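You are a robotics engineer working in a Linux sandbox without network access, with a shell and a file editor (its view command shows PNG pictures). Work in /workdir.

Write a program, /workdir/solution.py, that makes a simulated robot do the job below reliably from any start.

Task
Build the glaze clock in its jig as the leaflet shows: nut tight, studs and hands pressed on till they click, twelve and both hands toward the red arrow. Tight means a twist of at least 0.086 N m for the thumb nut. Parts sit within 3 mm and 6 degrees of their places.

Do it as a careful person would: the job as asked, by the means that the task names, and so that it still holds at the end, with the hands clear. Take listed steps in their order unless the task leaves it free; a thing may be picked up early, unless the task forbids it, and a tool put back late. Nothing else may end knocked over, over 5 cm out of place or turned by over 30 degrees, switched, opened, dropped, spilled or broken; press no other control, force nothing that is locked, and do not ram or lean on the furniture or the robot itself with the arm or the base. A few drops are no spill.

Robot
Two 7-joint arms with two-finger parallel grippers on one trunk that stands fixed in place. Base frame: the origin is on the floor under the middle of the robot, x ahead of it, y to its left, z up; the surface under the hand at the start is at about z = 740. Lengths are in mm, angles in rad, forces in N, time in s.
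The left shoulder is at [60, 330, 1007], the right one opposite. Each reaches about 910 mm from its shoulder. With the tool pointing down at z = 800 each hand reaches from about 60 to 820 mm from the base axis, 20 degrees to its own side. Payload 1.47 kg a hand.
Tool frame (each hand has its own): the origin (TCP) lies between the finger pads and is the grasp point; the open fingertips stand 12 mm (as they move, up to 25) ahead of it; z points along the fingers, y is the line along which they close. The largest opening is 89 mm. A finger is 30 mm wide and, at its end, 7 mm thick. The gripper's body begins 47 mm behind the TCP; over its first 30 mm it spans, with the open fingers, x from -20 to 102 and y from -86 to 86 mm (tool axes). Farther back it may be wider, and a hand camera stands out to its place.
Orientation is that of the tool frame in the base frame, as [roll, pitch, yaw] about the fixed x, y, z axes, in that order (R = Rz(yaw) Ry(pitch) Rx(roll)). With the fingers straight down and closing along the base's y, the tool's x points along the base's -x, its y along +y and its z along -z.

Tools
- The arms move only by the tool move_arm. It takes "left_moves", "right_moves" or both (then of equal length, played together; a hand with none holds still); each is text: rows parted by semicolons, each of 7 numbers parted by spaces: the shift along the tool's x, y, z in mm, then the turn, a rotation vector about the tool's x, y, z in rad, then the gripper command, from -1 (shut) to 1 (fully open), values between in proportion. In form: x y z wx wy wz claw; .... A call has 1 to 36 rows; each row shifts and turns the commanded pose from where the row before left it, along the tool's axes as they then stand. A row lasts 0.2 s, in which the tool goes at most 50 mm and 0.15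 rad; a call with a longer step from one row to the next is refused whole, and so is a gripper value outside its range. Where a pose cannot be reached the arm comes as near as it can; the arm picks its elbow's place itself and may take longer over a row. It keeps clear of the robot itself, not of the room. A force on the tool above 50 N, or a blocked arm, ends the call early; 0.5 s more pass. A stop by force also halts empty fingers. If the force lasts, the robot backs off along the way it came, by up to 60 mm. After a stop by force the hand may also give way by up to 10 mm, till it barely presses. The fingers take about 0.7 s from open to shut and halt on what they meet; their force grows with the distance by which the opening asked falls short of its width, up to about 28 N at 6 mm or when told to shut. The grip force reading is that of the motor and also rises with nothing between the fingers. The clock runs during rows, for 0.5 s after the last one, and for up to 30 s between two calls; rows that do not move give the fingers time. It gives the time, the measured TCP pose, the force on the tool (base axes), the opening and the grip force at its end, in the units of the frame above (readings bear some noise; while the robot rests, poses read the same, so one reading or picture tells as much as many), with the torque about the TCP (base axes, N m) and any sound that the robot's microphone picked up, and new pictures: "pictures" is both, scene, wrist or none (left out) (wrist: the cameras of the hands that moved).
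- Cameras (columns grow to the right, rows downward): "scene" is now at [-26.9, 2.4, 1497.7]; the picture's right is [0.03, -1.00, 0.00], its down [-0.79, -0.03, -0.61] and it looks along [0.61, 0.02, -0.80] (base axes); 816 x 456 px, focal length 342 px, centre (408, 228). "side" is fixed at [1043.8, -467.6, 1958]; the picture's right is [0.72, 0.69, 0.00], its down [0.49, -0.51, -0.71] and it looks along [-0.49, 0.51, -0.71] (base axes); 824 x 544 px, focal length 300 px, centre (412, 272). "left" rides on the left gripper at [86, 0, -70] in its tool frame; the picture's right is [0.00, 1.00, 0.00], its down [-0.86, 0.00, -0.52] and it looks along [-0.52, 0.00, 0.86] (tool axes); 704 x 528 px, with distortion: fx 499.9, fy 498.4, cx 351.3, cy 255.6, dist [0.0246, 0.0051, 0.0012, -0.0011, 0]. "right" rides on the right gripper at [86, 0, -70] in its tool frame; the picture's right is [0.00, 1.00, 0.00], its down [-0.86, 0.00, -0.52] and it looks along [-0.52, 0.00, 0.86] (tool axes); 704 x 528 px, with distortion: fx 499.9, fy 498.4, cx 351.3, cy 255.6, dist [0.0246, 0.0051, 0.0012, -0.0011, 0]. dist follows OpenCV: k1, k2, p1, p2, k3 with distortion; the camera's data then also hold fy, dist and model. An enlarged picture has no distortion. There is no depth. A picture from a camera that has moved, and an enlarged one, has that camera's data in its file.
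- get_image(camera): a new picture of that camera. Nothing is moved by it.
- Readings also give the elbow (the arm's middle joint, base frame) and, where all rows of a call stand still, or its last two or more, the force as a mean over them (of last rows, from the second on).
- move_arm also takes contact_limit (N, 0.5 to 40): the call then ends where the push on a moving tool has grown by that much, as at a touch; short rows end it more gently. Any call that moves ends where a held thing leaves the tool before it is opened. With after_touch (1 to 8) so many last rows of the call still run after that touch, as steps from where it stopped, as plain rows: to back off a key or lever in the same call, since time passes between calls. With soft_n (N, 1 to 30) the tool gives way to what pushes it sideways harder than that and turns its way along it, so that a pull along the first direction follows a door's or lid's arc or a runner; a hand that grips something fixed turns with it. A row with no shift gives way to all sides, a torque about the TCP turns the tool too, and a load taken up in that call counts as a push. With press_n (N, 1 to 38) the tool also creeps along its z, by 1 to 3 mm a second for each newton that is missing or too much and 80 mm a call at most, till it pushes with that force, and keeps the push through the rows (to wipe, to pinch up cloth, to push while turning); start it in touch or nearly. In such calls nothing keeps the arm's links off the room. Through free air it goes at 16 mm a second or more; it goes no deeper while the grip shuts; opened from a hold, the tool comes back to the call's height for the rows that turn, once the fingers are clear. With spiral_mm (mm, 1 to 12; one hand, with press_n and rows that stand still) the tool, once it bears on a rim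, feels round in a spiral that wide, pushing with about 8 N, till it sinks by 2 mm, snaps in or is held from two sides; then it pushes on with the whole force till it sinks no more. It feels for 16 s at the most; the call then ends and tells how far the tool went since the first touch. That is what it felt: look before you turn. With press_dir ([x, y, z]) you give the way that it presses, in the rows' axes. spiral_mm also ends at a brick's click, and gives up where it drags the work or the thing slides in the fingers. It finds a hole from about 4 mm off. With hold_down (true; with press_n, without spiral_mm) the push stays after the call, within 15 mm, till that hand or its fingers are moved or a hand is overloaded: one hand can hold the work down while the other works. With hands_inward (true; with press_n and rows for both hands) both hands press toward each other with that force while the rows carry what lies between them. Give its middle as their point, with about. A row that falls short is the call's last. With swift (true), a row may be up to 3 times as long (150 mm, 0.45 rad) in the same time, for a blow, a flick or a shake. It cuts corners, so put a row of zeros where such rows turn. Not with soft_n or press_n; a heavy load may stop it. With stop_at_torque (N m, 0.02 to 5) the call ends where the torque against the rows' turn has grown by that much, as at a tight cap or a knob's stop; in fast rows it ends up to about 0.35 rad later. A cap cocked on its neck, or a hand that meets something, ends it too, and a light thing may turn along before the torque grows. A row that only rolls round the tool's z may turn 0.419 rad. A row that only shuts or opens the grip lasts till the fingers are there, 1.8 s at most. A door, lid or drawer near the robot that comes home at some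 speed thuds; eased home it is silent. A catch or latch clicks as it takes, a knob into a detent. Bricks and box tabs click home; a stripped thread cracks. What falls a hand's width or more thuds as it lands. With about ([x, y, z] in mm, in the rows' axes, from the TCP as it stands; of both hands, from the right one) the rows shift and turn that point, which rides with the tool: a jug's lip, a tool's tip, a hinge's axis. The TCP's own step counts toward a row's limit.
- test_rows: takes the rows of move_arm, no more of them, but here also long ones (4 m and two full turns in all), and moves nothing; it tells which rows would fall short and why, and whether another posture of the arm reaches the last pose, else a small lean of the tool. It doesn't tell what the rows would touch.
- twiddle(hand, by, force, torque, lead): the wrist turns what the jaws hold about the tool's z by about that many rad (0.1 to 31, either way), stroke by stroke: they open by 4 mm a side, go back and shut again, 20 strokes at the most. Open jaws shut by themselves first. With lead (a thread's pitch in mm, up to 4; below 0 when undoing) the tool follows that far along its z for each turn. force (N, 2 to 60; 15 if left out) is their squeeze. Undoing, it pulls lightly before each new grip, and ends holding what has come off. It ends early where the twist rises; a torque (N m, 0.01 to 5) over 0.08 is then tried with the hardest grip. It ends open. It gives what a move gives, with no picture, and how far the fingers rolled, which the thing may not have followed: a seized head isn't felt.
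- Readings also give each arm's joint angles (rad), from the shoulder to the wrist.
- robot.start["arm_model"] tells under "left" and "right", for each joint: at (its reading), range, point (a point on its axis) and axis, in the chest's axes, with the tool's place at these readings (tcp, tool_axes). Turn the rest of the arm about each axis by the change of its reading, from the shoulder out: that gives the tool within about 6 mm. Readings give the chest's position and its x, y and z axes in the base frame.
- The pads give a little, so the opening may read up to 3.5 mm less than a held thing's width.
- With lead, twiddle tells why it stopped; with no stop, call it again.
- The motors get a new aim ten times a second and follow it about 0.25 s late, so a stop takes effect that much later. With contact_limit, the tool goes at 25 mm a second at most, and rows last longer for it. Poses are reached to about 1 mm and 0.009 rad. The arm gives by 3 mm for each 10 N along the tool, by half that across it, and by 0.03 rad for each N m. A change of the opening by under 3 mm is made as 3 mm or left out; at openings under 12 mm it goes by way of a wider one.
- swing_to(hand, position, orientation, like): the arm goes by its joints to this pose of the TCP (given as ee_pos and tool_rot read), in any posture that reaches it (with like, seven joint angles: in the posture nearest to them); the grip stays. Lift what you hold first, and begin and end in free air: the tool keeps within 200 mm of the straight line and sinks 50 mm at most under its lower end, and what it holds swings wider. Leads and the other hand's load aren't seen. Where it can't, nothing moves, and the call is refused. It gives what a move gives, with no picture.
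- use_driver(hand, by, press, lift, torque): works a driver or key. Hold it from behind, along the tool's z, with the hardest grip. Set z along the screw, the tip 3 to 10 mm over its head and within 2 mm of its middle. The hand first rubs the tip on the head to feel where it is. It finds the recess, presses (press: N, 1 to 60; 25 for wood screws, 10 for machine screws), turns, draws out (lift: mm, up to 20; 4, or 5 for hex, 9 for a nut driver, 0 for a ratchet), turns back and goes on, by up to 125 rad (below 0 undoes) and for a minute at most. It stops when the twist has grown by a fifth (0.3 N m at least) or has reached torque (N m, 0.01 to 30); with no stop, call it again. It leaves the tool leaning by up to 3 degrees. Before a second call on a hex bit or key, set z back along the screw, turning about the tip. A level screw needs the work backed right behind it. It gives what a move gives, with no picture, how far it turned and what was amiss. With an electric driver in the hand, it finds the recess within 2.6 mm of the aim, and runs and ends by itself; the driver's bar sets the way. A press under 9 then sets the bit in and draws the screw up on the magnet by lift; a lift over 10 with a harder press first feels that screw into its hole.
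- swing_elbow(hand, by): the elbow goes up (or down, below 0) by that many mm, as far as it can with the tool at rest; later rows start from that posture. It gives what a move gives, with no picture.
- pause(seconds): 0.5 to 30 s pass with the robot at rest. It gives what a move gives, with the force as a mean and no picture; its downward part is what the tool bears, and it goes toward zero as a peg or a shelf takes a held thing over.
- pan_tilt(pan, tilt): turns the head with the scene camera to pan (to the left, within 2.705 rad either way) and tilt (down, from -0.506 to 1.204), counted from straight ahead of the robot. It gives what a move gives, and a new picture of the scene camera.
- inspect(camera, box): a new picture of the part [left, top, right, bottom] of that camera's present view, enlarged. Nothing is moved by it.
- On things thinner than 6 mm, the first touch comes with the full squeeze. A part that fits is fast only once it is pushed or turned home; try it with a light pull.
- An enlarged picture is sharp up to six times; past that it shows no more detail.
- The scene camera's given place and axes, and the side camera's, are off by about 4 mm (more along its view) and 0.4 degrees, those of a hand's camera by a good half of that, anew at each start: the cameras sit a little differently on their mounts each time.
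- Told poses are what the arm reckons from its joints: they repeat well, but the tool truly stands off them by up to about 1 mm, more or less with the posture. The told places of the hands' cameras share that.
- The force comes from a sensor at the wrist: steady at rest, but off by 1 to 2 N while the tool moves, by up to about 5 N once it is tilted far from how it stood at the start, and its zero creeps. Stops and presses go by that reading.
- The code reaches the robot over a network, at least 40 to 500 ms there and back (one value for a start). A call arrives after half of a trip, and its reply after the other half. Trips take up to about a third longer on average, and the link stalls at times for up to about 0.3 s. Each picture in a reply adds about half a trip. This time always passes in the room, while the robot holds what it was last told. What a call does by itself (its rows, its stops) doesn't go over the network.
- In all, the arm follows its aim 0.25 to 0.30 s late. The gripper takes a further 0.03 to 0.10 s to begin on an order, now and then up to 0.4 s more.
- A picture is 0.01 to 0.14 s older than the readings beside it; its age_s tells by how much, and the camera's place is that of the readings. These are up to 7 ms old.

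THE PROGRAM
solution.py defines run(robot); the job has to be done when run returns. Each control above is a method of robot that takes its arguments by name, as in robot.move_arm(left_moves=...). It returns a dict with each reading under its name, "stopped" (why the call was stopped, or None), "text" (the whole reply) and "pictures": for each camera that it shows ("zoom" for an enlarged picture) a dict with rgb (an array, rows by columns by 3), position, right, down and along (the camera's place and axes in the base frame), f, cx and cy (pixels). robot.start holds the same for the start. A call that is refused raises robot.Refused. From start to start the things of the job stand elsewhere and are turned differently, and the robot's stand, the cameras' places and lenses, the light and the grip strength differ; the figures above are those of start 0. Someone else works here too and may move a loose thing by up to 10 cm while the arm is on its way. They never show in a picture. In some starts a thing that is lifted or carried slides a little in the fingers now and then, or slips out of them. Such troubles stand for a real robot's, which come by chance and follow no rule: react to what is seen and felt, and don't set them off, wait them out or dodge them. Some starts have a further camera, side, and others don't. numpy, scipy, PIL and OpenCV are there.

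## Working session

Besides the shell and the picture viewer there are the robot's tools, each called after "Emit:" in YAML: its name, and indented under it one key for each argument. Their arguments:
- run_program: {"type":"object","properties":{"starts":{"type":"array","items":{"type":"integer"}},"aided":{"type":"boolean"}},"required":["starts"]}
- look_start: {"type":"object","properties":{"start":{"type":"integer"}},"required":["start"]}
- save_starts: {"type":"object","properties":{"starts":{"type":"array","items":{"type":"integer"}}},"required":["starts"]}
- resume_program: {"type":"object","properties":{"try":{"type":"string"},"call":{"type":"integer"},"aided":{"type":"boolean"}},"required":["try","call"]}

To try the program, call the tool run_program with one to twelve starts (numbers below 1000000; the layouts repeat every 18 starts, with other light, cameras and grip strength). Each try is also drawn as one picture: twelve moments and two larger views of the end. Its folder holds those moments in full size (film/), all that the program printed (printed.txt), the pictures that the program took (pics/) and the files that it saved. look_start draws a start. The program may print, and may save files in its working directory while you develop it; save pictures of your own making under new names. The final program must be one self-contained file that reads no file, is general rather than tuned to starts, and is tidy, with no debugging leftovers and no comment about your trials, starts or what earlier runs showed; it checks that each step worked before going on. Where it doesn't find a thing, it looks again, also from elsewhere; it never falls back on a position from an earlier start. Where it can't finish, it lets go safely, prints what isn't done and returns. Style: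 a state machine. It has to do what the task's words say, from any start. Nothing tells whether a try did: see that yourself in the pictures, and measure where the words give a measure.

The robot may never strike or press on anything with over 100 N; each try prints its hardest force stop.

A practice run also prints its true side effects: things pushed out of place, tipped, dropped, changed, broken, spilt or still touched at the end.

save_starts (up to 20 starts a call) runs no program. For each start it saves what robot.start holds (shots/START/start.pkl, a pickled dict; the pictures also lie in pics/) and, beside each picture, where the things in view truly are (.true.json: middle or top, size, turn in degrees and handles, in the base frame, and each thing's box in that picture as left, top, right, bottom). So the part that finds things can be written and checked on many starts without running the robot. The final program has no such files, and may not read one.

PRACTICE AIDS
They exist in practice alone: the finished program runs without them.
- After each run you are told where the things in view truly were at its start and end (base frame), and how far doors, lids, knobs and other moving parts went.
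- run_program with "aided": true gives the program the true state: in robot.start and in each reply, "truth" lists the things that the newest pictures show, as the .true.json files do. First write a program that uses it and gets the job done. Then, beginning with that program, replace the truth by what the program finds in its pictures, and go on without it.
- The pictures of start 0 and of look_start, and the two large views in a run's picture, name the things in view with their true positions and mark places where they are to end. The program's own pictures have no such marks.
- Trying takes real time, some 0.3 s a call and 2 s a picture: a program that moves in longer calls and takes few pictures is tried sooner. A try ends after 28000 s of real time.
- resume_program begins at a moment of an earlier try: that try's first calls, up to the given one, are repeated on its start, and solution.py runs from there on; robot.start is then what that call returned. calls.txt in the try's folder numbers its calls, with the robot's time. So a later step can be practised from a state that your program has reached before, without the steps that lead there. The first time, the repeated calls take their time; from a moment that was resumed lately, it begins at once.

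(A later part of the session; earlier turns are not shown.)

Emit:
run_program:
  starts: [19,22,24,25]
  aided: true

```text
start 19: the program ran to its end; ended at 35 s after 30 calls; force stops 0; side effects: none; picture: runs/004_start19/film.png
truly, at the start (base frame, mm): clock movement middle [508.0, 308.0, 765.0], turned -69.0 degrees; clock face middle [699.0, 441.0, 750.0], turned -73.0 degrees; brass washer middle [575.0, -73.0, 759.0], turned -92.0 degrees; thumb nut middle [573.0, -119.0, 762.0], turned -92.0 degrees; hour stud middle [592.0, -35.0, 748.0], turned -36.0 degrees; hour stud middle [721.0, -362.0, 748.0], turned -49.0 degrees; hour stud middle [640.0, -258.0, 748.0], turned 96.0 degrees; hour stud middle [675.0, 0.0, 748.0], turned 47.0 degrees; hour stud middle [522.0, -97.0, 748.0], turned -45.0 degrees; hour stud middle [792.0, 102.0, 748.0], turned 50.0 degrees; hour stud middle [512.0, 60.0, 748.0], turned -96.0 degrees; hour stud middle [623.0, 193.0, 751.0], turned -69.0 degrees; hour stud middle [814.0, 95.0, 748.0], turned -164.0 degrees; hour hand middle [584.0, -166.0, 762.0], turned -92.0 degrees; minute hand middle [590.0, -212.0, 764.0], turned -92.0 degrees
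truly, at the end (base frame, mm): clock movement middle [508.0, 308.0, 765.0], turned -69.0 degrees; clock face middle [699.0, 441.0, 750.0], turned -73.0 degrees; brass washer middle [575.0, -73.0, 759.0], turned -92.0 degrees; thumb nut middle [573.0, -119.0, 762.0], turned -92.0 degrees; hour stud middle [592.0, -35.0, 748.0], turned -36.0 degrees; hour stud middle [675.0, 0.0, 748.0], turned 47.0 degrees; hour stud middle [522.0, -97.0, 748.0], turned -45.0 degrees; hour stud middle [512.0, 60.0, 748.0], turned -96.0 degrees; hour stud middle [623.0, 193.0, 751.0], turned -69.0 degrees; hour hand middle [584.0, -166.0, 762.0], turned -92.0 degrees; minute hand middle [590.0, -212.0, 764.0], turned -92.0 degrees; fittings board middle [592.0, -143.0, 751.0], turned -92.0 degrees; stud board middle [715.0, -145.0, 746.0], turned -90.0 degrees; leaflet middle [925.0, -130.0, 873.0], turned 90.0 degrees
swing left [ 330.  430. 1000.] q [-0.36 -0.66  0.    2.52  0.    1.28 -0.05] 0.0 got [-0.333, -0.665, -0.017, 2.525, -0.012, 1.278, -0.044] err [-0.3  0.1 -0.5] dt 3.8 None
swing right [ 330. -430. 1000.] q [-0.35 -0.66  0.    2.52  0.    1.28 -0.05] 0.0 got [-0.339, -0.661, -0.01, 2.522, -0.009, 1.281, -0.049] err [ 0.   0.3 -0.2] dt 3.7 None
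swing left [699. 441. 880.] q [-0.17  0.7   0.    1.3   0.    1.15 -0.17] 0.0 got [-0.171, 0.7, 0.0, 1.295, 0.002, 1.148, -0.173] err [ 0.2 -0.7 -0.1] dt 4.0 None
swing left [508. 308. 855.] q [0.05 0.09 0.   2.28 0.   0.77 0.05] 0.0 got [-0.01, 0.087, 0.061, 2.285, -0.005, 0.768, 0.052] err [-0.7  0.   0.5] dt 2.2 None
swing left [641. 140. 922.] q [0.32 0.52 0.   1.47 0.   1.16 0.32] 0.0 got [0.29, 0.517, 0.033, 1.47, -0.016, 1.155, 0.325] err [-0.1  0.4 -0.5] dt 2.8 None
swing left [ 330.  430. 1000.] q [-0.36 -0.66  0.    2.52  0.    1.28 -0.05] 0.0 got [-0.346, -0.663, -0.007, 2.522, -0.005, 1.281, -0.049] err [-0.1 -0.1  0.1] dt 3.2 None
swing right [ 580. -143.  869.] q [0.35 0.38 0.   1.84 0.   0.93 0.35] 0.0 got [0.342, 0.379, 0.005, 1.836, 0.002, 0.93, 0.34] err [ 0.1  0.9 -0.1] dt 2.0 None
swing right [ 721. -362.  828.] q [-0.05  0.81  0.    1.26  0.    1.07 -0.05] 0.0 got [-0.049, 0.806, 0.005, 1.267, -0.005, 1.068, -0.045] err [-0.1  1.7  0.1] dt 2.5 None
swing right [ 692. -300.  828.] q [ 0.05  0.7   0.    1.46  0.    0.99 -0.55] 0.0 got [0.033, 0.696, 0.017, 1.456, -0.012, 0.99, -0.545] err [ 0.4 -0.1 -0.1] dt 2.5 None
swing right [ 759. -295.  828.] q [0.05 1.01 0.   0.91 0.   1.22 0.05] 0.0 got [0.051, 1.009, -0.002, 0.911, 0.003, 1.225, 0.047] err [-0.2 -0.2 -0.2] dt 1.8 None
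swing right [ 640. -258.  828.] q [ 0.12  0.54  0.    1.72  0.    0.88 -0.48] 0.0 got [0.113, 0.536, 0.01, 1.723, -0.007, 0.885, -0.476] err [ 0.1 -0.2  0.1] dt 1.9 None
swing right [522. -97. 828.] q [0.47 0.34 0.   2.03 0.   0.77 0.47] 0.0 got [0.475, 0.335, -0.009, 2.033, 0.003, 0.768, 0.464] err [-0.1 -0.1  0.4] dt 2.2 None
swing right [592. -35. 828.] q [ 0.51  0.61  0.    1.6   0.    0.93 -0.09] 0.0 got [0.511, 0.613, -0.005, 1.599, 0.003, 0.93, -0.096] err [ 0.1  0.4 -0.2] dt 1.7 None

start 22: the program ran to its end; ended at 39 s after 30 calls; force stops 0; side effects: none; picture: runs/004_start22/film.png
truly, at the start (base frame, mm): clock movement middle [503.0, 33.0, 765.0], turned 4.0 degrees; clock face middle [591.0, 429.0, 750.0], turned -152.0 degrees; brass washer middle [561.0, -94.0, 759.0], turned -90.0 degrees; thumb nut middle [561.0, -140.0, 762.0], turned -90.0 degrees; hour stud middle [445.0, -109.0, 748.0], turned -112.0 degrees; hour stud middle [672.0, -340.0, 748.0], turned 45.0 degrees; hour stud middle [606.0, -278.0, 748.0], turned 110.0 degrees; hour stud middle [794.0, 45.0, 748.0], turned -123.0 degrees; hour stud middle [494.0, -59.0, 748.0], turned -63.0 degrees; hour stud middle [664.0, -87.0, 750.0], turned 163.0 degrees; hour stud middle [625.0, -3.0, 748.0], turned 58.0 degrees; hour stud middle [768.0, -54.0, 748.0], turned -152.0 degrees; hour stud middle [602.0, 227.0, 748.0], turned 162.0 degrees; hour stud middle [785.0, -172.0, 748.0], turned -155.0 degrees; hour stud middle [818.0, -217.0, 748.0], turned 91.0 degrees; hour stud middle [708.0, -2.0, 748.0], turned 11.0 degrees
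truly, at the end (base frame, mm): clock movement middle [503.0, 33.0, 765.0], turned 4.0 degrees; clock face middle [591.0, 429.0, 750.0], turned -152.0 degrees; brass washer middle [561.0, -94.0, 759.0], turned -90.0 degrees; thumb nut middle [561.0, -140.0, 762.0], turned -90.0 degrees; hour stud middle [445.0, -109.0, 748.0], turned -112.0 degrees; hour stud middle [672.0, -340.0, 748.0], turned 45.0 degrees; hour stud middle [606.0, -278.0, 748.0], turned 110.0 degrees; hour stud middle [494.0, -59.0, 748.0], turned -63.0 degrees; hour stud middle [664.0, -87.0, 750.0], turned 163.0 degrees; hour stud middle [625.0, -3.0, 748.0], turned 58.0 degrees; hour stud middle [602.0, 227.0, 748.0], turned 162.0 degrees; hour stud middle [708.0, -2.0, 748.0], turned 11.0 degrees; hour hand middle [574.0, -187.0, 762.0], turned -90.0 degrees; minute hand middle [582.0, -233.0, 764.0], turned -90.0 degrees; fittings board middle [580.0, -164.0, 751.0], turned -90.0 degrees; stud board middle [715.0, -145.0, 746.0], turned -90.0 degrees
swing left [ 330.  430. 1000.] q [-0.36 -0.66  0.    2.52  0.    1.28 -0.06] 0.0 got [-0.34, -0.661, -0.012, 2.522, -0.007, 1.279, -0.049] err [0.2 0.3 0. ] dt 3.9 None
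swing right [ 330. -430. 1000.] q [-0.35 -0.66  0.    2.52  0.    1.28 -0.05] 0.0 got [-0.34, -0.661, -0.012, 2.522, -0.003, 1.279, -0.051] err [0.5 0.2 0.3] dt 3.7 None
swing left [591. 429. 880.] q [-0.19  0.32  0.    1.89  0.    0.93 -0.18] 0.0 got [-0.223, 0.326, 0.044, 1.881, -0.014, 0.935, -0.173] err [ 0.8 -0.4 -0.7] dt 5.7 None
swing left [503.  33. 855.] q [0.59 0.34 0.   1.94 0.   0.86 0.59] 0.0 got [0.588, 0.337, 0.003, 1.944, -0.003, 0.86, 0.597] err [-0.4  0.1  0. ] dt 2.4 None
swing left [627. 119. 922.] q [0.36 0.49 0.   1.51 0.   1.14 0.36] 0.0 got [0.358, 0.492, -0.002, 1.506, 0.003, 1.141, 0.356] err [-0.1 -0.1 -0.1] dt 2.0 None
swing left [ 330.  430. 1000.] q [-0.36 -0.66  0.    2.52  0.    1.28 -0.06] 0.0 got [-0.344, -0.665, -0.009, 2.524, -0.007, 1.278, -0.047] err [-0.3  0.3  0.5] dt 3.0 None
swing right [ 566. -164.  869.] q [ 0.32  0.32  0.    1.93 -0.    0.9   0.32] 0.0 got [0.304, 0.318, 0.016, 1.925, -0.009, 0.901, 0.33] err [0.6 0.8 0.1] dt 2.2 None
swing right [664. -87. 830.] q [ 0.38  0.76  0.    1.34 -0.    1.04  0.38] 0.0 got [0.363, 0.766, 0.028, 1.332, -0.024, 1.049, 0.394] err [-0.3  0.3 -0.5] dt 2.4 None
swing right [ 672. -340.  828.] q [-0.02  0.62  0.    1.58 -0.    0.94 -0.62] 0.0 got [-0.03, 0.623, 0.016, 1.58, -0.009, 0.937, -0.613] err [0.  0.2 0.1] dt 2.7 None
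swing right [ 606. -278.  828.] q [ 0.1   0.43  0.    1.89 -0.    0.82  0.1 ] 0.0 got [0.099, 0.424, -0.005, 1.902, 0.005, 0.812, 0.089] err [-1.   0.1 -0.3] dt 2.3 None
swing right [ 445. -109.  828.] q [ 0.52  0.13  0.    2.32 -0.    0.69 -0.08] 0.0 got [0.531, 0.133, -0.009, 2.325, -0.005, 0.682, -0.075] err [ 0.3 -0.3 -0.2] dt 2.8 None
swing right [494. -59. 828.] q [ 0.56  0.32  0.    2.05 -0.    0.77  0.56] 0.0 got [0.545, 0.323, 0.012, 2.054, 0.002, 0.766, 0.557] err [-0.3 -0.5 -0.2] dt 3.1 None
swing right [625.  -3. 828.] q [ 0.53  0.77  0.    1.33 -0.    1.04 -0.08] 0.0 got [0.524, 0.77, 0.002, 1.333, -0.002, 1.037, -0.077] err [ 0.1  0.  -0.4] dt 2.3 None

start 24: the program ran to its end; ended at 29 s after 30 calls; force stops 0; side effects: none; picture: runs/004_start24/film.png
truly, at the start (base frame, mm): clock movement middle [301.0, 191.0, 765.0], turned 142.0 degrees; clock face middle [453.0, 262.0, 750.0], turned -178.0 degrees; brass washer middle [389.0, -135.0, 759.0], turned -88.0 degrees; thumb nut middle [390.0, -181.0, 762.0], turned -88.0 degrees; hour stud middle [282.0, 53.0, 748.0], turned 162.0 degrees; hour stud middle [246.0, -99.0, 748.0], turned 82.0 degrees; hour stud middle [344.0, -199.0, 748.0], turned -45.0 degrees; hour stud middle [624.0, 43.0, 748.0], turned -53.0 degrees; hour stud middle [358.0, -125.0, 748.0], turned 46.0 degrees; hour stud middle [305.0, -25.0, 748.0], turned 41.0 degrees; hour stud middle [560.0, -396.0, 748.0], turned 14.0 degrees; hour stud middle [533.0, -333.0, 748.0], turned -90.0 degrees; hour stud middle [328.0, 67.0, 749.0], turned 163.0 degrees; hour stud middle [441.0, -371.0, 748.0], turned -167.0 degrees; hour stud middle [572.0, -43.0, 748.0], turned -67.0 degrees; hour stud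 middle [403.0, -82.0, 748.0], turned -31.0 degrees
truly, at the end (base frame, mm): clock movement middle [301.0, 191.0, 765.0], turned 142.0 degrees; clock face middle [453.0, 262.0, 750.0], turned -178.0 degrees; brass washer middle [389.0, -135.0, 759.0], turned -88.0 degrees; hour stud middle [282.0, 53.0, 748.0], turned 162.0 degrees; hour stud middle [246.0, -99.0, 748.0], turned 82.0 degrees; hour stud middle [358.0, -125.0, 748.0], turned 46.0 degrees; hour stud middle [305.0, -25.0, 748.0], turned 41.0 degrees; hour stud middle [560.0, -396.0, 748.0], turned 14.0 degrees; hour stud middle [533.0, -333.0, 748.0], turned -90.0 degrees; hour stud middle [328.0, 67.0, 749.0], turned 163.0 degrees; hour stud middle [403.0, -82.0, 748.0], turned -31.0 degrees; fittings board middle [411.0, -203.0, 751.0], turned -88.0 degrees; stud board middle [515.0, -195.0, 746.0], turned -90.0 degrees; leaflet middle [708.0, 324.0, 873.0], turned -102.0 degrees
swing left [ 330.  430. 1000.] q [-0.36 -0.66  0.    2.52  0.    1.28 -0.06] 0.0 got [-0.332, -0.665, -0.016, 2.525, -0.01, 1.278, -0.042] err [-0.1 -0.3 -0.2] dt 3.9 None
swing right [ 330. -430. 1000.] q [-0.35 -0.66  0.    2.52 -0.    1.28 -0.05] 0.0 got [-0.344, -0.661, -0.01, 2.522, -0.005, 1.283, -0.051] err [-0.4 -0.1  0.1] dt 3.5 None
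swing left [453. 262. 880.] q [ 0.17 -0.11  0.    2.43  0.    0.82  0.17] 0.0001 got [0.164, -0.108, 0.009, 2.429, -0.003, 0.822, 0.175] err [ 0.7 -0.1  0. ] dt 2.7 None
swing left [301. 191. 855.] q [ 0.52 -0.5   0.    2.86  0.    0.79  0.52] 0.0 got [0.522, -0.503, 0.002, 2.861, -0.002, 0.784, 0.527] err [-0.3  0.3 -0.5] dt 1.7 None
swing left [455.  78. 922.] q [0.57 0.04 0.   2.12 0.   0.97 0.57] 0.0 got [0.525, 0.045, 0.044, 2.122, -0.003, 0.974, 0.572] err [-0.2 -0.3  0.1] dt 2.0 None
swing left [ 330.  430. 1000.] q [-0.36 -0.66  0.    2.52  0.    1.28 -0.06] 0.0 got [-0.346, -0.661, -0.01, 2.522, -0.005, 1.279, -0.054] err [-0.3  0.4 -0.1] dt 2.2 None
swing right [ 394. -205.  869.] q [ 0.36 -0.23  0.    2.59 -0.    0.78  0.36] 0.0 got [0.346, -0.23, 0.014, 2.59, 0.003, 0.782, 0.358] err [-0.4  0.3 -0.3] dt 1.6 None
swing right [ 560. -396.  828.] q [-0.13  0.3   0.    2.08 -0.    0.76 -0.13] 0.0 got [-0.126, 0.298, -0.002, 2.091, 0.003, 0.75, -0.129] err [-0.5  1.8 -0.2] dt 2.5 None
swing right [ 441. -371.  828.] q [-0.11 -0.04  0.    2.54 -0.    0.64 -0.71] 0.0 got [-0.157, -0.051, 0.054, 2.548, 0.003, 0.641, -0.707] err [-0.9  1.   0.2] dt 1.6 None
swing right [ 533. -333.  828.] q [-0.01  0.21  0.    2.21 -0.    0.72 -0.01] 0.0 got [0.003, 0.211, -0.007, 2.215, 0.003, 0.716, -0.007] err [-0.6  1.9  0.1] dt 1.8 None
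swing right [ 344. -199.  828.] q [ 0.43 -0.28  0.    2.78 -0.    0.64 -0.17] 0.0 got [0.412, -0.276, 0.023, 2.775, 0.012, 0.644, -0.176] err [0.4 0.2 0.2] dt 2.5 None
swing right [ 358. -125.  828.] q [ 0.6  -0.11  0.    2.61  0.    0.64  0.6 ] 0.0001 got [0.579, -0.108, 0.024, 2.611, 0.002, 0.644, 0.6] err [0.1 0.  0.2] dt 1.9 None
swing right [246. -99. 828.] q [ 0.89 -0.34  0.    2.83 -0.    0.65  0.29] 0.0 got [0.866, -0.342, 0.03, 2.836, 0.016, 0.644, 0.278] err [-0.2 -0.6 -0.5] dt 1.4 None

start 25: the program ran to its end; ended at 30 s after 30 calls; force stops 0; side effects: none; picture: runs/004_start25/film.png
truly, at the start (base frame, mm): clock movement middle [419.0, 205.0, 765.0], turned -30.0 degrees; clock face middle [569.0, 314.0, 750.0], turned -2.0 degrees; brass washer middle [398.0, -156.0, 759.0], turned -90.0 degrees; thumb nut middle [398.0, -202.0, 762.0], turned -90.0 degrees; hour stud middle [366.0, 9.0, 748.0], turned 10.0 degrees; hour stud middle [592.0, -35.0, 750.0], turned 97.0 degrees; hour stud middle [353.0, -320.0, 748.0], turned 20.0 degrees; hour stud middle [462.0, -55.0, 748.0], turned -137.0 degrees; hour stud middle [383.0, 119.0, 748.0], turned 171.0 degrees; hour stud middle [348.0, -93.0, 748.0], turned -71.0 degrees; hour stud middle [646.0, -364.0, 748.0], turned -36.0 degrees; hour stud middle [649.0, -59.0, 748.0], turned -6.0 degrees; hour stud middle [311.0, 143.0, 748.0], turned 97.0 degrees; hour stud middle [349.0, -216.0, 748.0], turned 41.0 degrees; hour stud middle [421.0, -35.0, 749.0], turned -115.0 degrees; hour stud middle [410.0, -120.0, 748.0], turned 140.0 degrees
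truly, at the end (base frame, mm): clock movement middle [419.0, 205.0, 765.0], turned -30.0 degrees; clock face middle [569.0, 314.0, 750.0], turned -2.0 degrees; brass washer middle [398.0, -156.0, 759.0], turned -90.0 degrees; thumb nut middle [398.0, -202.0, 762.0], turned -90.0 degrees; hour stud middle [366.0, 9.0, 748.0], turned 10.0 degrees; hour stud middle [592.0, -35.0, 750.0], turned 97.0 degrees; hour stud middle [353.0, -320.0, 748.0], turned 20.0 degrees; hour stud middle [462.0, -55.0, 748.0], turned -137.0 degrees; hour stud middle [383.0, 119.0, 748.0], turned 171.0 degrees; hour stud middle [348.0, -93.0, 748.0], turned -71.0 degrees; hour stud middle [646.0, -364.0, 748.0], turned -36.0 degrees; hour stud middle [649.0, -59.0, 748.0], turned -6.0 degrees; hour stud middle [311.0, 143.0, 748.0], turned 97.0 degrees; hour stud middle [349.0, -216.0, 748.0], turned 41.0 degrees; hour stud middle [421.0, -35.0, 749.0], turned -115.0 degrees; hour stud middle [410.0, -120.0, 748.0], turned 140.0 degrees
swing left [ 330.  430. 1000.] q [-0.35 -0.66  0.    2.52 -0.    1.28 -0.05] 0.0 got [-0.344, -0.665, -0.01, 2.524, -0.005, 1.279, -0.049] err [-0.2 -0.2  0.3] dt 3.8 None
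swing right [ 330. -430. 1000.] q [-0.35 -0.66  0.    2.52  0.    1.28 -0.05] 0.0 got [-0.344, -0.663, -0.009, 2.524, -0.005, 1.279, -0.051] err [-0.2  0.  -0.2] dt 3.4 None
swing left [569. 314. 880.] q [ 0.03  0.23  0.    2.02 -0.    0.89  0.03] 0.0 got [-0.016, 0.23, 0.052, 2.018, -0.019, 0.895, 0.047] err [ 0.1 -0.3 -0.5] dt 2.7 None
swing left [419. 205. 855.] q [ 0.33 -0.12  0.    2.53  0.    0.73  0.34] 0.0 got [0.319, -0.12, 0.016, 2.529, 0.002, 0.733, 0.333] err [-0.6  0.1 -0.4] dt 1.6 None
swing left [464.  57. 922.] q [ 0.59  0.11  0.    2.05 -0.    0.99  0.59] 0.0 got [0.442, 0.105, 0.157, 2.051, -0.019, 0.986, 0.607] err [-0.2  0.9 -0.3] dt 2.2 None
swing left [ 330.  430. 1000.] q [-0.35 -0.66  0.    2.52 -0.    1.28 -0.05] 0.0 got [-0.34, -0.661, -0.009, 2.524, -0.009, 1.279, -0.049] err [ 0.2  0.2 -0.2] dt 2.6 None
swing right [ 403. -226.  869.] q [ 0.29 -0.22  0.    2.58 -0.    0.78  0.29] 0.0 got [0.279, -0.223, 0.016, 2.585, 0.002, 0.782, 0.291] err [-0.2  0.  -0.1] dt 1.6 None
swing right [592. -35. 830.] q [0.51 0.61 0.   1.6  0.   0.94 0.51] 0.0 got [0.496, 0.609, 0.014, 1.597, -0.012, 0.935, 0.511] err [ 0.2  0.  -0.4] dt 2.2 None
swing right [421. -35. 829.] q [ 0.69  0.19  0.    2.24 -0.    0.71  0.08] 0.0 got [0.675, 0.19, 0.01, 2.239, 0.0, 0.71, 0.08] err [-0.6  0.1  0.5] dt 1.6 None
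swing right [ 353. -320.  828.] q [ 0.03 -0.35  0.    2.84 -0.    0.65  0.03] 0.0 got [0.04, -0.347, -0.003, 2.838, -0.003, 0.653, 0.042] err [ 1.1  0.8 -0.3] dt 2.4 None
swing right [ 349. -216.  828.] q [ 0.38 -0.28  0.    2.79 -0.    0.64 -0.22] 0.0 got [0.375, -0.286, -0.005, 2.786, 0.003, 0.644, -0.232] err [ 0.2 -1.   0.1] dt 2.1 None
swing right [ 410. -120.  828.] q [ 0.54  0.03  0.    2.45 -0.    0.66  0.54] 0.0001 got [0.387, 0.033, 0.15, 2.449, -0.002, 0.663, 0.541] err [ 0.1 -0.2 -0.4] dt 1.7 None
swing right [348. -93. 828.] q [ 0.69 -0.07  0.    2.58 -0.    0.64  0.09] 0.0 got [0.658, -0.077, 0.033, 2.576, -0.002, 0.644, 0.086] err [-0.5 -0.5 -0.1] dt 1.5 None
```

```bash
cd /workdir; ls runs; ls runs/*start19
```

```text
002_start0
003_start0
004_start19
004_start22
004_start24
004_start25
calls.txt
data.pkl
film
film.png
pics
printed.txt
solution.py
```

```bash
cd /workdir
(echo '_log = open("log.txt", "w", buffering=1)
def print(*a): _log.write(" ".join(str(x) for x in a) + "\n")'; cat dev/base.py dev/ex3.py) > solution.py
```

```text
(no output)
```

Emit:
run_program:
  starts: [18,20,21,26,27,28,29,30,31,32,33,34]
  aided: true

```text
start 18: the program ran to its end; ended at 32 s after 30 calls; force stops 0; side effects: none; picture: runs/005_start18/film.png
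truly, at the start (base frame, mm): clock movement middle [555.0, 107.0, 765.0], turned -121.0 degrees; clock face middle [586.0, 340.0, 750.0], turned 55.0 degrees; brass washer middle [530.0, -213.0, 759.0], turned -95.0 degrees; thumb nut middle [526.0, -259.0, 762.0], turned -95.0 degrees; hour stud middle [678.0, 97.0, 748.0], turned -52.0 degrees; hour stud middle [735.0, -367.0, 748.0], turned -39.0 degrees; hour stud middle [738.0, -327.0, 748.0], turned -161.0 degrees; hour stud middle [684.0, -369.0, 748.0], turned -144.0 degrees; hour stud middle [468.0, 98.0, 748.0], turned -19.0 degrees; hour stud middle [570.0, -415.0, 748.0], turned 82.0 degrees; hour stud middle [648.0, -429.0, 748.0], turned -56.0 degrees; hour stud middle [546.0, -136.0, 748.0], turned -74.0 degrees; hour stud middle [493.0, -29.0, 748.0], turned 150.0 degrees; hour stud middle [405.0, -320.0, 748.0], turned 147.0 degrees; hour stud middle [771.0, -129.0, 748.0], turned 87.0 degrees; hour stud middle [524.0, -107.0, 748.0], turned 59.0 degrees
truly, at the end (base frame, mm): clock movement middle [555.0, 107.0, 765.0], turned -121.0 degrees; clock face middle [586.0, 340.0, 750.0], turned 55.0 degrees; brass washer middle [530.0, -213.0, 759.0], turned -95.0 degrees; thumb nut middle [526.0, -259.0, 762.0], turned -95.0 degrees; hour stud middle [678.0, 97.0, 748.0], turned -52.0 degrees; hour stud middle [735.0, -367.0, 748.0], turned -39.0 degrees; hour stud middle [738.0, -327.0, 748.0], turned -161.0 degrees; hour stud middle [684.0, -369.0, 748.0], turned -144.0 degrees; hour stud middle [468.0, 98.0, 748.0], turned -19.0 degrees; hour stud middle [570.0, -415.0, 748.0], turned 82.0 degrees; hour stud middle [648.0, -429.0, 748.0], turned -56.0 degrees; hour stud middle [546.0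, -136.0, 748.0], turned -74.0 degrees; hour stud middle [493.0, -29.0, 748.0], turned 150.0 degrees; hour stud middle [405.0, -320.0, 748.0], turned 147.0 degrees; hour stud middle [524.0, -107.0, 748.0], turned 59.0 degrees; hour hand middle [536.0, -306.0, 762.0], turned -95.0 degrees

start 20: the program ran to its end; ended at 30 s after 30 calls; force stops 0; side effects: none; picture: runs/005_start20/film.png
truly, at the start (base frame, mm): clock movement middle [328.0, 127.0, 765.0], turned -12.0 degrees; clock face middle [506.0, 310.0, 750.0], turned 7.0 degrees; brass washer middle [353.0, -102.0, 759.0], turned -92.0 degrees; thumb nut middle [351.0, -148.0, 762.0], turned -92.0 degrees; hour stud middle [303.0, -156.0, 748.0], turned -15.0 degrees; hour stud middle [583.0, 50.0, 750.0], turned 22.0 degrees; hour stud middle [473.0, -37.0, 748.0], turned 60.0 degrees; hour stud middle [620.0, -294.0, 748.0], turned 94.0 degrees; hour stud middle [439.0, -71.0, 748.0], turned 27.0 degrees; hour stud middle [567.0, -234.0, 748.0], turned -124.0 degrees; hour stud middle [321.0, -38.0, 748.0], turned 4.0 degrees; hour stud middle [306.0, -183.0, 748.0], turned 39.0 degrees; hour stud middle [567.0, -78.0, 748.0], turned -141.0 degrees; hour stud middle [307.0, -371.0, 748.0], turned -86.0 degrees; hour stud middle [306.0, -80.0, 748.0], turned 91.0 degrees; hour stud middle [307.0, 34.0, 748.0], turned -110.0 degrees
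truly, at the end (base frame, mm): clock movement middle [328.0, 127.0, 765.0], turned -12.0 degrees; clock face middle [506.0, 310.0, 750.0], turned 7.0 degrees; brass washer middle [353.0, -102.0, 759.0], turned -92.0 degrees; thumb nut middle [351.0, -148.0, 762.0], turned -92.0 degrees; hour stud middle [303.0, -156.0, 748.0], turned -15.0 degrees; hour stud middle [583.0, 50.0, 750.0], turned 22.0 degrees; hour stud middle [473.0, -37.0, 748.0], turned 60.0 degrees; hour stud middle [620.0, -294.0, 748.0], turned 94.0 degrees; hour stud middle [439.0, -71.0, 748.0], turned 27.0 degrees; hour stud middle [567.0, -234.0, 748.0], turned -124.0 degrees; hour stud middle [321.0, -38.0, 748.0], turned 4.0 degrees; hour stud middle [306.0, -183.0, 748.0], turned 39.0 degrees; hour stud middle [567.0, -78.0, 748.0], turned -141.0 degrees; hour stud middle [307.0, -371.0, 748.0], turned -86.0 degrees; hour stud middle [306.0, -80.0, 748.0], turned 91.0 degrees; hour stud middle [307.0, 34.0, 748.0], turned -110.0 degrees

start 21: the program ran to its end; ended at 31 s after 30 calls; force stops 0; side effects: none; picture: runs/005_start21/film.png
truly, at the start (base frame, mm): clock movement middle [395.0, 215.0, 765.0], turned 12.0 degrees; clock face middle [582.0, 185.0, 750.0], turned -99.0 degrees; brass washer middle [475.0, -176.0, 759.0], turned -90.0 degrees; thumb nut middle [475.0, -222.0, 762.0], turned -90.0 degrees; hour stud middle [617.0, -452.0, 748.0], turned 44.0 degrees; hour stud middle [350.0, -374.0, 748.0], turned 147.0 degrees; hour stud middle [563.0, -379.0, 748.0], turned 60.0 degrees; hour stud middle [697.0, -3.0, 748.0], turned 139.0 degrees; hour stud middle [555.0, -208.0, 748.0], turned -145.0 degrees; hour stud middle [660.0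, -429.0, 748.0], turned -28.0 degrees; hour stud middle [417.0, -364.0, 748.0], turned -26.0 degrees; hour stud middle [385.0, -179.0, 748.0], turned 17.0 degrees; hour stud middle [433.0, -124.0, 748.0], turned 137.0 degrees; hour stud middle [488.0, -110.0, 748.0], turned 24.0 degrees; hour stud middle [722.0, -252.0, 748.0], turned 106.0 degrees; hour stud middle [372.0, -106.0, 748.0], turned -29.0 degrees
truly, at the end (base frame, mm): clock movement middle [395.0, 215.0, 765.0], turned 12.0 degrees; clock face middle [582.0, 185.0, 750.0], turned -99.0 degrees; brass washer middle [475.0, -176.0, 759.0], turned -90.0 degrees; thumb nut middle [475.0, -222.0, 762.0], turned -90.0 degrees; hour stud middle [617.0, -452.0, 748.0], turned 44.0 degrees; hour stud middle [350.0, -374.0, 748.0], turned 147.0 degrees; hour stud middle [563.0, -379.0, 748.0], turned 60.0 degrees; hour stud middle [555.0, -208.0, 748.0], turned -145.0 degrees; hour stud middle [660.0, -429.0, 748.0], turned -28.0 degrees; hour stud middle [417.0, -364.0, 748.0], turned -26.0 degrees; hour stud middle [385.0, -179.0, 748.0], turned 17.0 degrees; hour stud middle [433.0, -124.0, 748.0], turned 137.0 degrees; hour stud middle [488.0, -110.0, 748.0], turned 24.0 degrees; hour stud middle [722.0, -252.0, 748.0], turned 106.0 degrees; hour stud middle [372.0, -106.0, 748.0], turned -29.0 degrees; hour hand middle [489.0, -268.0, 762.0], turned -90.0 degrees

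start 26: the program ran to its end; ended at 41 s after 30 calls; force stops 0; side effects: none; picture: runs/005_start26/film.png
truly, at the start (base frame, mm): clock movement middle [498.0, 242.0, 765.0], turned -23.0 degrees; clock face middle [668.0, 399.0, 750.0], turned -155.0 degrees; brass washer middle [541.0, -61.0, 759.0], turned -88.0 degrees; thumb nut middle [543.0, -107.0, 762.0], turned -88.0 degrees; hour stud middle [585.0, -21.0, 748.0], turned 146.0 degrees; hour stud middle [496.0, -46.0, 748.0], turned -2.0 degrees; hour stud middle [447.0, -122.0, 748.0], turned 89.0 degrees; hour stud middle [521.0, -352.0, 748.0], turned 133.0 degrees; hour stud middle [508.0, 38.0, 748.0], turned 8.0 degrees; hour stud middle [796.0, 107.0, 748.0], turned 146.0 degrees; hour stud middle [783.0, -127.0, 748.0], turned -107.0 degrees; hour stud middle [717.0, -327.0, 748.0], turned -35.0 degrees; hour stud middle [624.0, -140.0, 750.0], turned 157.0 degrees; hour stud middle [811.0, -276.0, 748.0], turned 143.0 degrees; hour stud middle [777.0, -250.0, 748.0], turned -45.0 degrees; hour stud middle [617.0, -62.0, 748.0], turned 111.0 degrees
truly, at the end (base frame, mm): clock movement middle [498.0, 242.0, 765.0], turned -23.0 degrees; clock face middle [668.0, 399.0, 750.0], turned -155.0 degrees; brass washer middle [541.0, -61.0, 759.0], turned -88.0 degrees; thumb nut middle [543.0, -107.0, 762.0], turned -88.0 degrees; hour stud middle [585.0, -21.0, 748.0], turned 146.0 degrees; hour stud middle [496.0, -46.0, 748.0], turned -2.0 degrees; hour stud middle [447.0, -122.0, 748.0], turned 89.0 degrees; hour stud middle [521.0, -352.0, 748.0], turned 133.0 degrees; hour stud middle [508.0, 38.0, 748.0], turned 8.0 degrees; hour stud middle [624.0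, -140.0, 750.0], turned 157.0 degrees; hour hand middle [558.0, -152.0, 762.0], turned -88.0 degrees; minute hand middle [568.0, -198.0, 764.0], turned -88.0 degrees; fittings board middle [564.0, -129.0, 751.0], turned -88.0 degrees; stud board middle [715.0, -145.0, 746.0], turned -90.0 degrees; leaflet middle [925.0, -130.0, 873.0], turned 90.0 degrees

start 27: the program ran to its end; ended at 33 s after 30 calls; force stops 0; side effects: none; picture: runs/005_start27/film.png
truly, at the start (base frame, mm): clock movement middle [410.0, 145.0, 765.0], turned 11.0 degrees; clock face middle [512.0, 356.0, 750.0], turned 131.0 degrees; brass washer middle [469.0, -135.0, 759.0], turned -93.0 degrees; thumb nut middle [467.0, -181.0, 762.0], turned -93.0 degrees; hour stud middle [394.0, -3.0, 748.0], turned 177.0 degrees; hour stud middle [696.0, 155.0, 748.0], turned 110.0 degrees; hour stud middle [384.0, -232.0, 748.0], turned 78.0 degrees; hour stud middle [375.0, -134.0, 748.0], turned -49.0 degrees; hour stud middle [591.0, -45.0, 748.0], turned 168.0 degrees; hour stud middle [484.0, -328.0, 748.0], turned -16.0 degrees; hour stud middle [393.0, -54.0, 748.0], turned -60.0 degrees; hour stud middle [397.0, -359.0, 748.0], turned -101.0 degrees; hour stud middle [597.0, -383.0, 748.0], turned 26.0 degrees; hour stud middle [713.0, -197.0, 748.0], turned -56.0 degrees; hour stud middle [665.0, -48.0, 748.0], turned -123.0 degrees; hour stud middle [466.0, -39.0, 748.0], turned 15.0 degrees
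truly, at the end (base frame, mm): clock movement middle [410.0, 145.0, 765.0], turned 11.0 degrees; clock face middle [512.0, 356.0, 750.0], turned 131.0 degrees; brass washer middle [469.0, -135.0, 759.0], turned -93.0 degrees; thumb nut middle [467.0, -181.0, 762.0], turned -93.0 degrees; hour stud middle [394.0, -3.0, 748.0], turned 177.0 degrees; hour stud middle [384.0, -232.0, 748.0], turned 78.0 degrees; hour stud middle [375.0, -134.0, 748.0], turned -49.0 degrees; hour stud middle [591.0, -45.0, 748.0], turned 168.0 degrees; hour stud middle [484.0, -328.0, 748.0], turned -16.0 degrees; hour stud middle [393.0, -54.0, 748.0], turned -60.0 degrees; hour stud middle [397.0, -359.0, 748.0], turned -101.0 degrees; hour stud middle [636.0, -419.0, 748.0], turned 44.0 degrees; hour stud middle [713.0, -197.0, 748.0], turned -56.0 degrees; hour stud middle [466.0, -39.0, 748.0], turned 15.0 degrees; hour hand middle [479.0, -227.0, 762.0], turned -93.0 degrees; minute hand middle [484.0, -274.0, 764.0], turned -93.0 degrees

start 28: the program ran to its end; ended at 29 s after 26 calls; force stops 0; side effects: none; picture: runs/005_start28/film.png
truly, at the start (base frame, mm): clock movement middle [397.0, 52.0, 765.0], turned 63.0 degrees; clock face middle [538.0, 371.0, 750.0], turned 33.0 degrees; brass washer middle [420.0, -118.0, 759.0], turned -87.0 degrees; thumb nut middle [422.0, -164.0, 762.0], turned -87.0 degrees; hour stud middle [651.0, 137.0, 750.0], turned -119.0 degrees; hour stud middle [687.0, 35.0, 748.0], turned -20.0 degrees; hour stud middle [719.0, -153.0, 748.0], turned 86.0 degrees; hour stud middle [696.0, -28.0, 748.0], turned -36.0 degrees; hour stud middle [430.0, 165.0, 748.0], turned 148.0 degrees; hour stud middle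 [700.0, 22.0, 748.0], turned 153.0 degrees; hour stud middle [705.0, -119.0, 748.0], turned 16.0 degrees; hour stud middle [533.0, -76.0, 748.0], turned -4.0 degrees; hour stud middle [512.0, 152.0, 748.0], turned -31.0 degrees; hour stud middle [507.0, -345.0, 748.0], turned -61.0 degrees; hour stud middle [571.0, -340.0, 748.0], turned -155.0 degrees; hour stud middle [476.0, -315.0, 748.0], turned -95.0 degrees
truly, at the end (base frame, mm): clock movement middle [397.0, 52.0, 765.0], turned 63.0 degrees; clock face middle [538.0, 371.0, 750.0], turned 33.0 degrees; brass washer middle [420.0, -118.0, 759.0], turned -87.0 degrees; thumb nut middle [422.0, -164.0, 762.0], turned -87.0 degrees; hour stud middle [651.0, 137.0, 750.0], turned -119.0 degrees; hour stud middle [687.0, 35.0, 748.0], turned -20.0 degrees; hour stud middle [696.0, -28.0, 748.0], turned -36.0 degrees; hour stud middle [430.0, 165.0, 748.0], turned 148.0 degrees; hour stud middle [700.0, 22.0, 748.0], turned 153.0 degrees; hour stud middle [705.0, -119.0, 748.0], turned 16.0 degrees; hour stud middle [533.0, -76.0, 748.0], turned -4.0 degrees; hour stud middle [512.0, 152.0, 748.0], turned -31.0 degrees; hour stud middle [507.0, -345.0, 748.0], turned -61.0 degrees; hour stud middle [571.0, -340.0, 748.0], turned -155.0 degrees; hour stud middle [476.0, -315.0, 748.0], turned -95.0 degrees; hour hand middle [438.0, -209.0, 762.0], turned -87.0 degrees

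start 29: the program ran to its end; ended at 35 s after 30 calls; force stops 0; side effects: none; picture: runs/005_start29/film.png
truly, at the start (base frame, mm): clock movement middle [339.0, 83.0, 765.0], turned 180.0 degrees; clock face middle [467.0, 293.0, 750.0], turned 97.0 degrees; brass washer middle [425.0, -126.0, 759.0], turned -90.0 degrees; thumb nut middle [425.0, -172.0, 762.0], turned -90.0 degrees; hour stud middle [493.0, -34.0, 750.0], turned -116.0 degrees; hour stud middle [532.0, -396.0, 748.0], turned -94.0 degrees; hour stud middle [373.0, -72.0, 748.0], turned 19.0 degrees; hour stud middle [323.0, -175.0, 748.0], turned -64.0 degrees; hour stud middle [384.0, -31.0, 748.0], turned -26.0 degrees; hour stud middle [563.0, -71.0, 748.0], turned -31.0 degrees; hour stud middle [634.0, -363.0, 748.0], turned -28.0 degrees; hour stud middle [435.0, -36.0, 750.0], turned 68.0 degrees; hour stud middle [480.0, -376.0, 748.0], turned 166.0 degrees; hour stud middle [393.0, 89.0, 748.0], turned 171.0 degrees; hour stud middle [497.0, -332.0, 748.0], turned 150.0 degrees; hour stud middle [399.0, -310.0, 748.0], turned -167.0 degrees
truly, at the end (base frame, mm): clock movement middle [339.0, 83.0, 765.0], turned 180.0 degrees; clock face middle [467.0, 293.0, 750.0], turned 97.0 degrees; brass washer middle [425.0, -126.0, 759.0], turned -90.0 degrees; thumb nut middle [425.0, -172.0, 762.0], turned -90.0 degrees; hour stud middle [493.0, -34.0, 750.0], turned -116.0 degrees; hour stud middle [373.0, -72.0, 748.0], turned 19.0 degrees; hour stud middle [323.0, -175.0, 748.0], turned -64.0 degrees; hour stud middle [384.0, -31.0, 748.0], turned -26.0 degrees; hour stud middle [563.0, -71.0, 748.0], turned -31.0 degrees; hour stud middle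 [435.0, -36.0, 750.0], turned 68.0 degrees; hour stud middle [480.0, -376.0, 748.0], turned 166.0 degrees; hour stud middle [393.0, 89.0, 748.0], turned 171.0 degrees; hour stud middle [497.0, -332.0, 748.0], turned 150.0 degrees; hour stud middle [399.0, -310.0, 748.0], turned -167.0 degrees; hour hand middle [439.0, -218.0, 762.0], turned -90.0 degrees; minute hand middle [447.0, -264.0, 764.0], turned -90.0 degrees

start 30: the program ran to its end; ended at 28 s after 30 calls; force stops 0; side effects: none; picture: runs/005_start30/film.png
truly, at the start (base frame, mm): clock movement middle [508.0, 25.0, 765.0], turned -153.0 degrees; clock face middle [629.0, 391.0, 750.0], turned 20.0 degrees; brass washer middle [526.0, -156.0, 759.0], turned -84.0 degrees; thumb nut middle [531.0, -202.0, 762.0], turned -84.0 degrees; hour stud middle [684.0, -67.0, 748.0], turned -10.0 degrees; hour stud middle [447.0, -207.0, 748.0], turned -62.0 degrees; hour stud middle [562.0, -53.0, 748.0], turned 13.0 degrees; hour stud middle [594.0, -98.0, 748.0], turned -19.0 degrees; hour stud middle [695.0, 148.0, 748.0], turned -19.0 degrees; hour stud middle [689.0, -381.0, 748.0], turned -17.0 degrees; hour stud middle [560.0, -109.0, 750.0], turned -76.0 degrees; hour stud middle [806.0, -213.0, 748.0], turned 35.0 degrees; hour stud middle [578.0, 226.0, 748.0], turned 5.0 degrees; hour stud middle [651.0, -71.0, 748.0], turned 4.0 degrees; hour stud middle [783.0, 58.0, 748.0], turned 13.0 degrees; hour stud middle [794.0, -35.0, 748.0], turned -98.0 degrees
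truly, at the end (base frame, mm): clock movement middle [508.0, 25.0, 765.0], turned -153.0 degrees; clock face middle [629.0, 391.0, 750.0], turned 20.0 degrees; brass washer middle [526.0, -156.0, 759.0], turned -84.0 degrees; thumb nut middle [531.0, -202.0, 762.0], turned -84.0 degrees; hour stud middle [684.0, -67.0, 748.0], turned -10.0 degrees; hour stud middle [447.0, -207.0, 748.0], turned -62.0 degrees; hour stud middle [562.0, -53.0, 748.0], turned 13.0 degrees; hour stud middle [594.0, -98.0, 748.0], turned -19.0 degrees; hour stud middle [695.0, 148.0, 748.0], turned -19.0 degrees; hour stud middle [689.0, -381.0, 748.0], turned -17.0 degrees; hour stud middle [560.0, -109.0, 750.0], turned -76.0 degrees; hour stud middle [806.0, -213.0, 748.0], turned 35.0 degrees; hour stud middle [578.0, 226.0, 748.0], turned 5.0 degrees; hour stud middle [651.0, -71.0, 748.0], turned 4.0 degrees; hour stud middle [794.0, -35.0, 748.0], turned -98.0 degrees; hour hand middle [550.0, -246.0, 762.0], turned -84.0 degrees

start 31: the program ran to its end; ended at 27 s after 30 calls; force stops 0; side effects: none; picture: runs/005_start31/film.png
truly, at the start (base frame, mm): clock movement middle [416.0, 33.0, 765.0], turned -95.0 degrees; clock face middle [509.0, 330.0, 750.0], turned -6.0 degrees; brass washer middle [475.0, -76.0, 759.0], turned -90.0 degrees; thumb nut middle [475.0, -122.0, 762.0], turned -90.0 degrees; hour stud middle [685.0, -134.0, 748.0], turned 156.0 degrees; hour stud middle [415.0, -58.0, 748.0], turned -157.0 degrees; hour stud middle [496.0, -305.0, 748.0], turned 55.0 degrees; hour stud middle [407.0, 85.0, 748.0], turned 121.0 degrees; hour stud middle [529.0, -351.0, 748.0], turned -167.0 degrees; hour stud middle [617.0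, -321.0, 748.0], turned -23.0 degrees; hour stud middle [476.0, 3.0, 748.0], turned -116.0 degrees; hour stud middle [578.0, -356.0, 748.0], turned 95.0 degrees; hour stud middle [684.0, 104.0, 750.0], turned 125.0 degrees; hour stud middle [402.0, -69.0, 748.0], turned -164.0 degrees; hour stud middle [387.0, -41.0, 750.0], turned -9.0 degrees; hour stud middle [686.0, 2.0, 748.0], turned 79.0 degrees
truly, at the end (base frame, mm): clock movement middle [416.0, 33.0, 765.0], turned -95.0 degrees; clock face middle [509.0, 330.0, 750.0], turned -6.0 degrees; brass washer middle [475.0, -76.0, 759.0], turned -90.0 degrees; thumb nut middle [475.0, -122.0, 762.0], turned -90.0 degrees; hour stud middle [685.0, -134.0, 748.0], turned 156.0 degrees; hour stud middle [415.0, -58.0, 748.0], turned -157.0 degrees; hour stud middle [496.0, -305.0, 748.0], turned 55.0 degrees; hour stud middle [407.0, 85.0, 748.0], turned 121.0 degrees; hour stud middle [529.0, -351.0, 748.0], turned -167.0 degrees; hour stud middle [617.0, -321.0, 748.0], turned -23.0 degrees; hour stud middle [476.0, 3.0, 748.0], turned -116.0 degrees; hour stud middle [578.0, -356.0, 748.0], turned 95.0 degrees; hour stud middle [684.0, 104.0, 750.0], turned 125.0 degrees; hour stud middle [402.0, -69.0, 748.0], turned -164.0 degrees; hour stud middle [387.0, -41.0, 750.0], turned -9.0 degrees; hour stud middle [686.0, 2.0, 748.0], turned 79.0 degrees

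start 32: the program ran to its end; ended at 32 s after 28 calls; force stops 0; side effects: none; picture: runs/005_start32/film.png
truly, at the start (base frame, mm): clock movement middle [452.0, 277.0, 765.0], turned 172.0 degrees; clock face middle [664.0, 502.0, 750.0], turned -179.0 degrees; brass washer middle [525.0, 24.0, 759.0], turned -90.0 degrees; thumb nut middle [525.0, -22.0, 762.0], turned -90.0 degrees; hour stud middle [752.0, 230.0, 748.0], turned 136.0 degrees; hour stud middle [502.0, 281.0, 748.0], turned -90.0 degrees; hour stud middle [460.0, -158.0, 748.0], turned 42.0 degrees; hour stud middle [537.0, 61.0, 748.0], turned -34.0 degrees; hour stud middle [638.0, -222.0, 751.0], turned 87.0 degrees; hour stud middle [761.0, -78.0, 748.0], turned 66.0 degrees; hour stud middle [644.0, -191.0, 748.0], turned -84.0 degrees; hour stud middle [773.0, -121.0, 749.0], turned -36.0 degrees; hour stud middle [455.0, 167.0, 748.0], turned 81.0 degrees; hour stud middle [404.0, 18.0, 748.0], turned 7.0 degrees; hour stud middle [773.0, 45.0, 748.0], turned 75.0 degrees; hour stud middle [704.0, -167.0, 748.0], turned 118.0 degrees
truly, at the end (base frame, mm): clock movement middle [452.0, 277.0, 765.0], turned 172.0 degrees; clock face middle [664.0, 502.0, 750.0], turned -179.0 degrees; brass washer middle [525.0, 24.0, 759.0], turned -90.0 degrees; thumb nut middle [525.0, -22.0, 762.0], turned -90.0 degrees; hour stud middle [752.0, 230.0, 748.0], turned 136.0 degrees; hour stud middle [502.0, 281.0, 748.0], turned -90.0 degrees; hour stud middle [460.0, -158.0, 748.0], turned 42.0 degrees; hour stud middle [537.0, 61.0, 748.0], turned -34.0 degrees; hour stud middle [638.0, -222.0, 751.0], turned 87.0 degrees; hour stud middle [761.0, -78.0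, 748.0], turned 66.0 degrees; hour stud middle [644.0, -191.0, 748.0], turned -84.0 degrees; hour stud middle [773.0, -121.0, 749.0], turned -36.0 degrees; hour stud middle [455.0, 167.0, 748.0], turned 81.0 degrees; hour stud middle [404.0, 18.0, 748.0], turned 7.0 degrees; hour stud middle [773.0, 45.0, 748.0], turned 75.0 degrees; hour stud middle [704.0, -167.0, 748.0], turned 118.0 degrees

start 33: the program ran to its end; ended at 37 s after 30 calls; force stops 0; side effects: none; picture: runs/005_start33/film.png
truly, at the start (base frame, mm): clock movement middle [509.0, 153.0, 765.0], turned 96.0 degrees; clock face middle [572.0, 396.0, 750.0], turned -174.0 degrees; brass washer middle [512.0, -114.0, 759.0], turned -85.0 degrees; thumb nut middle [517.0, -160.0, 762.0], turned -85.0 degrees; hour stud middle [756.0, -282.0, 748.0], turned 128.0 degrees; hour stud middle [489.0, 62.0, 748.0], turned -100.0 degrees; hour stud middle [444.0, -79.0, 748.0], turned 9.0 degrees; hour stud middle [533.0, -310.0, 748.0], turned 43.0 degrees; hour stud middle [447.0, -269.0, 748.0], turned -173.0 degrees; hour stud middle [409.0, -184.0, 748.0], turned 131.0 degrees; hour stud middle [642.0, -397.0, 748.0], turned -26.0 degrees; hour stud middle [605.0, -35.0, 748.0], turned -54.0 degrees; hour stud middle [639.0, 142.0, 748.0], turned -133.0 degrees; hour stud middle [652.0, -70.0, 748.0], turned -115.0 degrees; hour stud middle [763.0, -194.0, 748.0], turned -97.0 degrees; hour stud middle [718.0, -79.0, 748.0], turned 151.0 degrees
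truly, at the end (base frame, mm): clock movement middle [509.0, 153.0, 765.0], turned 96.0 degrees; clock face middle [572.0, 396.0, 750.0], turned -174.0 degrees; brass washer middle [512.0, -114.0, 759.0], turned -85.0 degrees; thumb nut middle [517.0, -160.0, 762.0], turned -85.0 degrees; hour stud middle [756.0, -282.0, 748.0], turned 128.0 degrees; hour stud middle [489.0, 62.0, 748.0], turned -100.0 degrees; hour stud middle [444.0, -79.0, 748.0], turned 9.0 degrees; hour stud middle [533.0, -310.0, 748.0], turned 43.0 degrees; hour stud middle [447.0, -269.0, 748.0], turned -173.0 degrees; hour stud middle [409.0, -184.0, 748.0], turned 131.0 degrees; hour stud middle [642.0, -397.0, 748.0], turned -26.0 degrees; hour stud middle [605.0, -35.0, 748.0], turned -54.0 degrees; hour stud middle [639.0, 142.0, 748.0], turned -133.0 degrees; hour stud middle [652.0, -70.0, 748.0], turned -115.0 degrees; hour stud middle [763.0, -194.0, 748.0], turned -97.0 degrees; hour stud middle [718.0, -79.0, 748.0], turned 151.0 degrees

start 34: the program ran to its end; ended at 35 s after 30 calls; force stops 0; side effects: none; picture: runs/005_start34/film.png
truly, at the start (base frame, mm): clock movement middle [407.0, 18.0, 765.0], turned -102.0 degrees; clock face middle [469.0, 234.0, 750.0], turned 14.0 degrees; brass washer middle [472.0, -178.0, 759.0], turned -92.0 degrees; thumb nut middle [471.0, -224.0, 762.0], turned -92.0 degrees; hour stud middle [674.0, -382.0, 748.0], turned -43.0 degrees; hour stud middle [420.0, -74.0, 748.0], turned 8.0 degrees; hour stud middle [418.0, -97.0, 748.0], turned 142.0 degrees; hour stud middle [579.0, -413.0, 748.0], turned -118.0 degrees; hour stud middle [421.0, -365.0, 748.0], turned 8.0 degrees; hour stud middle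 [591.0, -84.0, 750.0], turned -96.0 degrees; hour stud middle [615.0, -85.0, 748.0], turned 101.0 degrees; hour stud middle [525.0, -138.0, 748.0], turned -111.0 degrees; hour stud middle [549.0, -104.0, 748.0], turned -142.0 degrees; hour stud middle [361.0, -251.0, 748.0], turned -69.0 degrees; hour stud middle [662.0, -130.0, 750.0], turned -167.0 degrees; hour hand middle [482.0, -270.0, 762.0], turned -92.0 degrees
truly, at the end (base frame, mm): clock movement middle [407.0, 18.0, 765.0], turned -102.0 degrees; clock face middle [469.0, 234.0, 750.0], turned 14.0 degrees; brass washer middle [472.0, -178.0, 759.0], turned -92.0 degrees; thumb nut middle [471.0, -224.0, 762.0], turned -92.0 degrees; hour stud middle [420.0, -74.0, 748.0], turned 8.0 degrees; hour stud middle [418.0, -97.0, 748.0], turned 142.0 degrees; hour stud middle [591.0, -84.0, 750.0], turned -96.0 degrees; hour stud middle [615.0, -85.0, 748.0], turned 101.0 degrees; hour stud middle [370.0, -61.0, 748.0], turned 147.0 degrees; hour stud middle [525.0, -138.0, 748.0], turned -111.0 degrees; hour stud middle [549.0, -104.0, 748.0], turned -142.0 degrees; hour stud middle [361.0, -251.0, 748.0], turned -69.0 degrees; hour hand middle [482.0, -270.0, 762.0], turned -92.0 degrees; minute hand middle [489.0, -316.0, 764.0], turned -92.0 degrees; fittings board middle [490.0, -247.0, 751.0], turned -92.0 degrees; stud board middle [615.0, -245.0, 746.0], turned -90.0 degrees
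```

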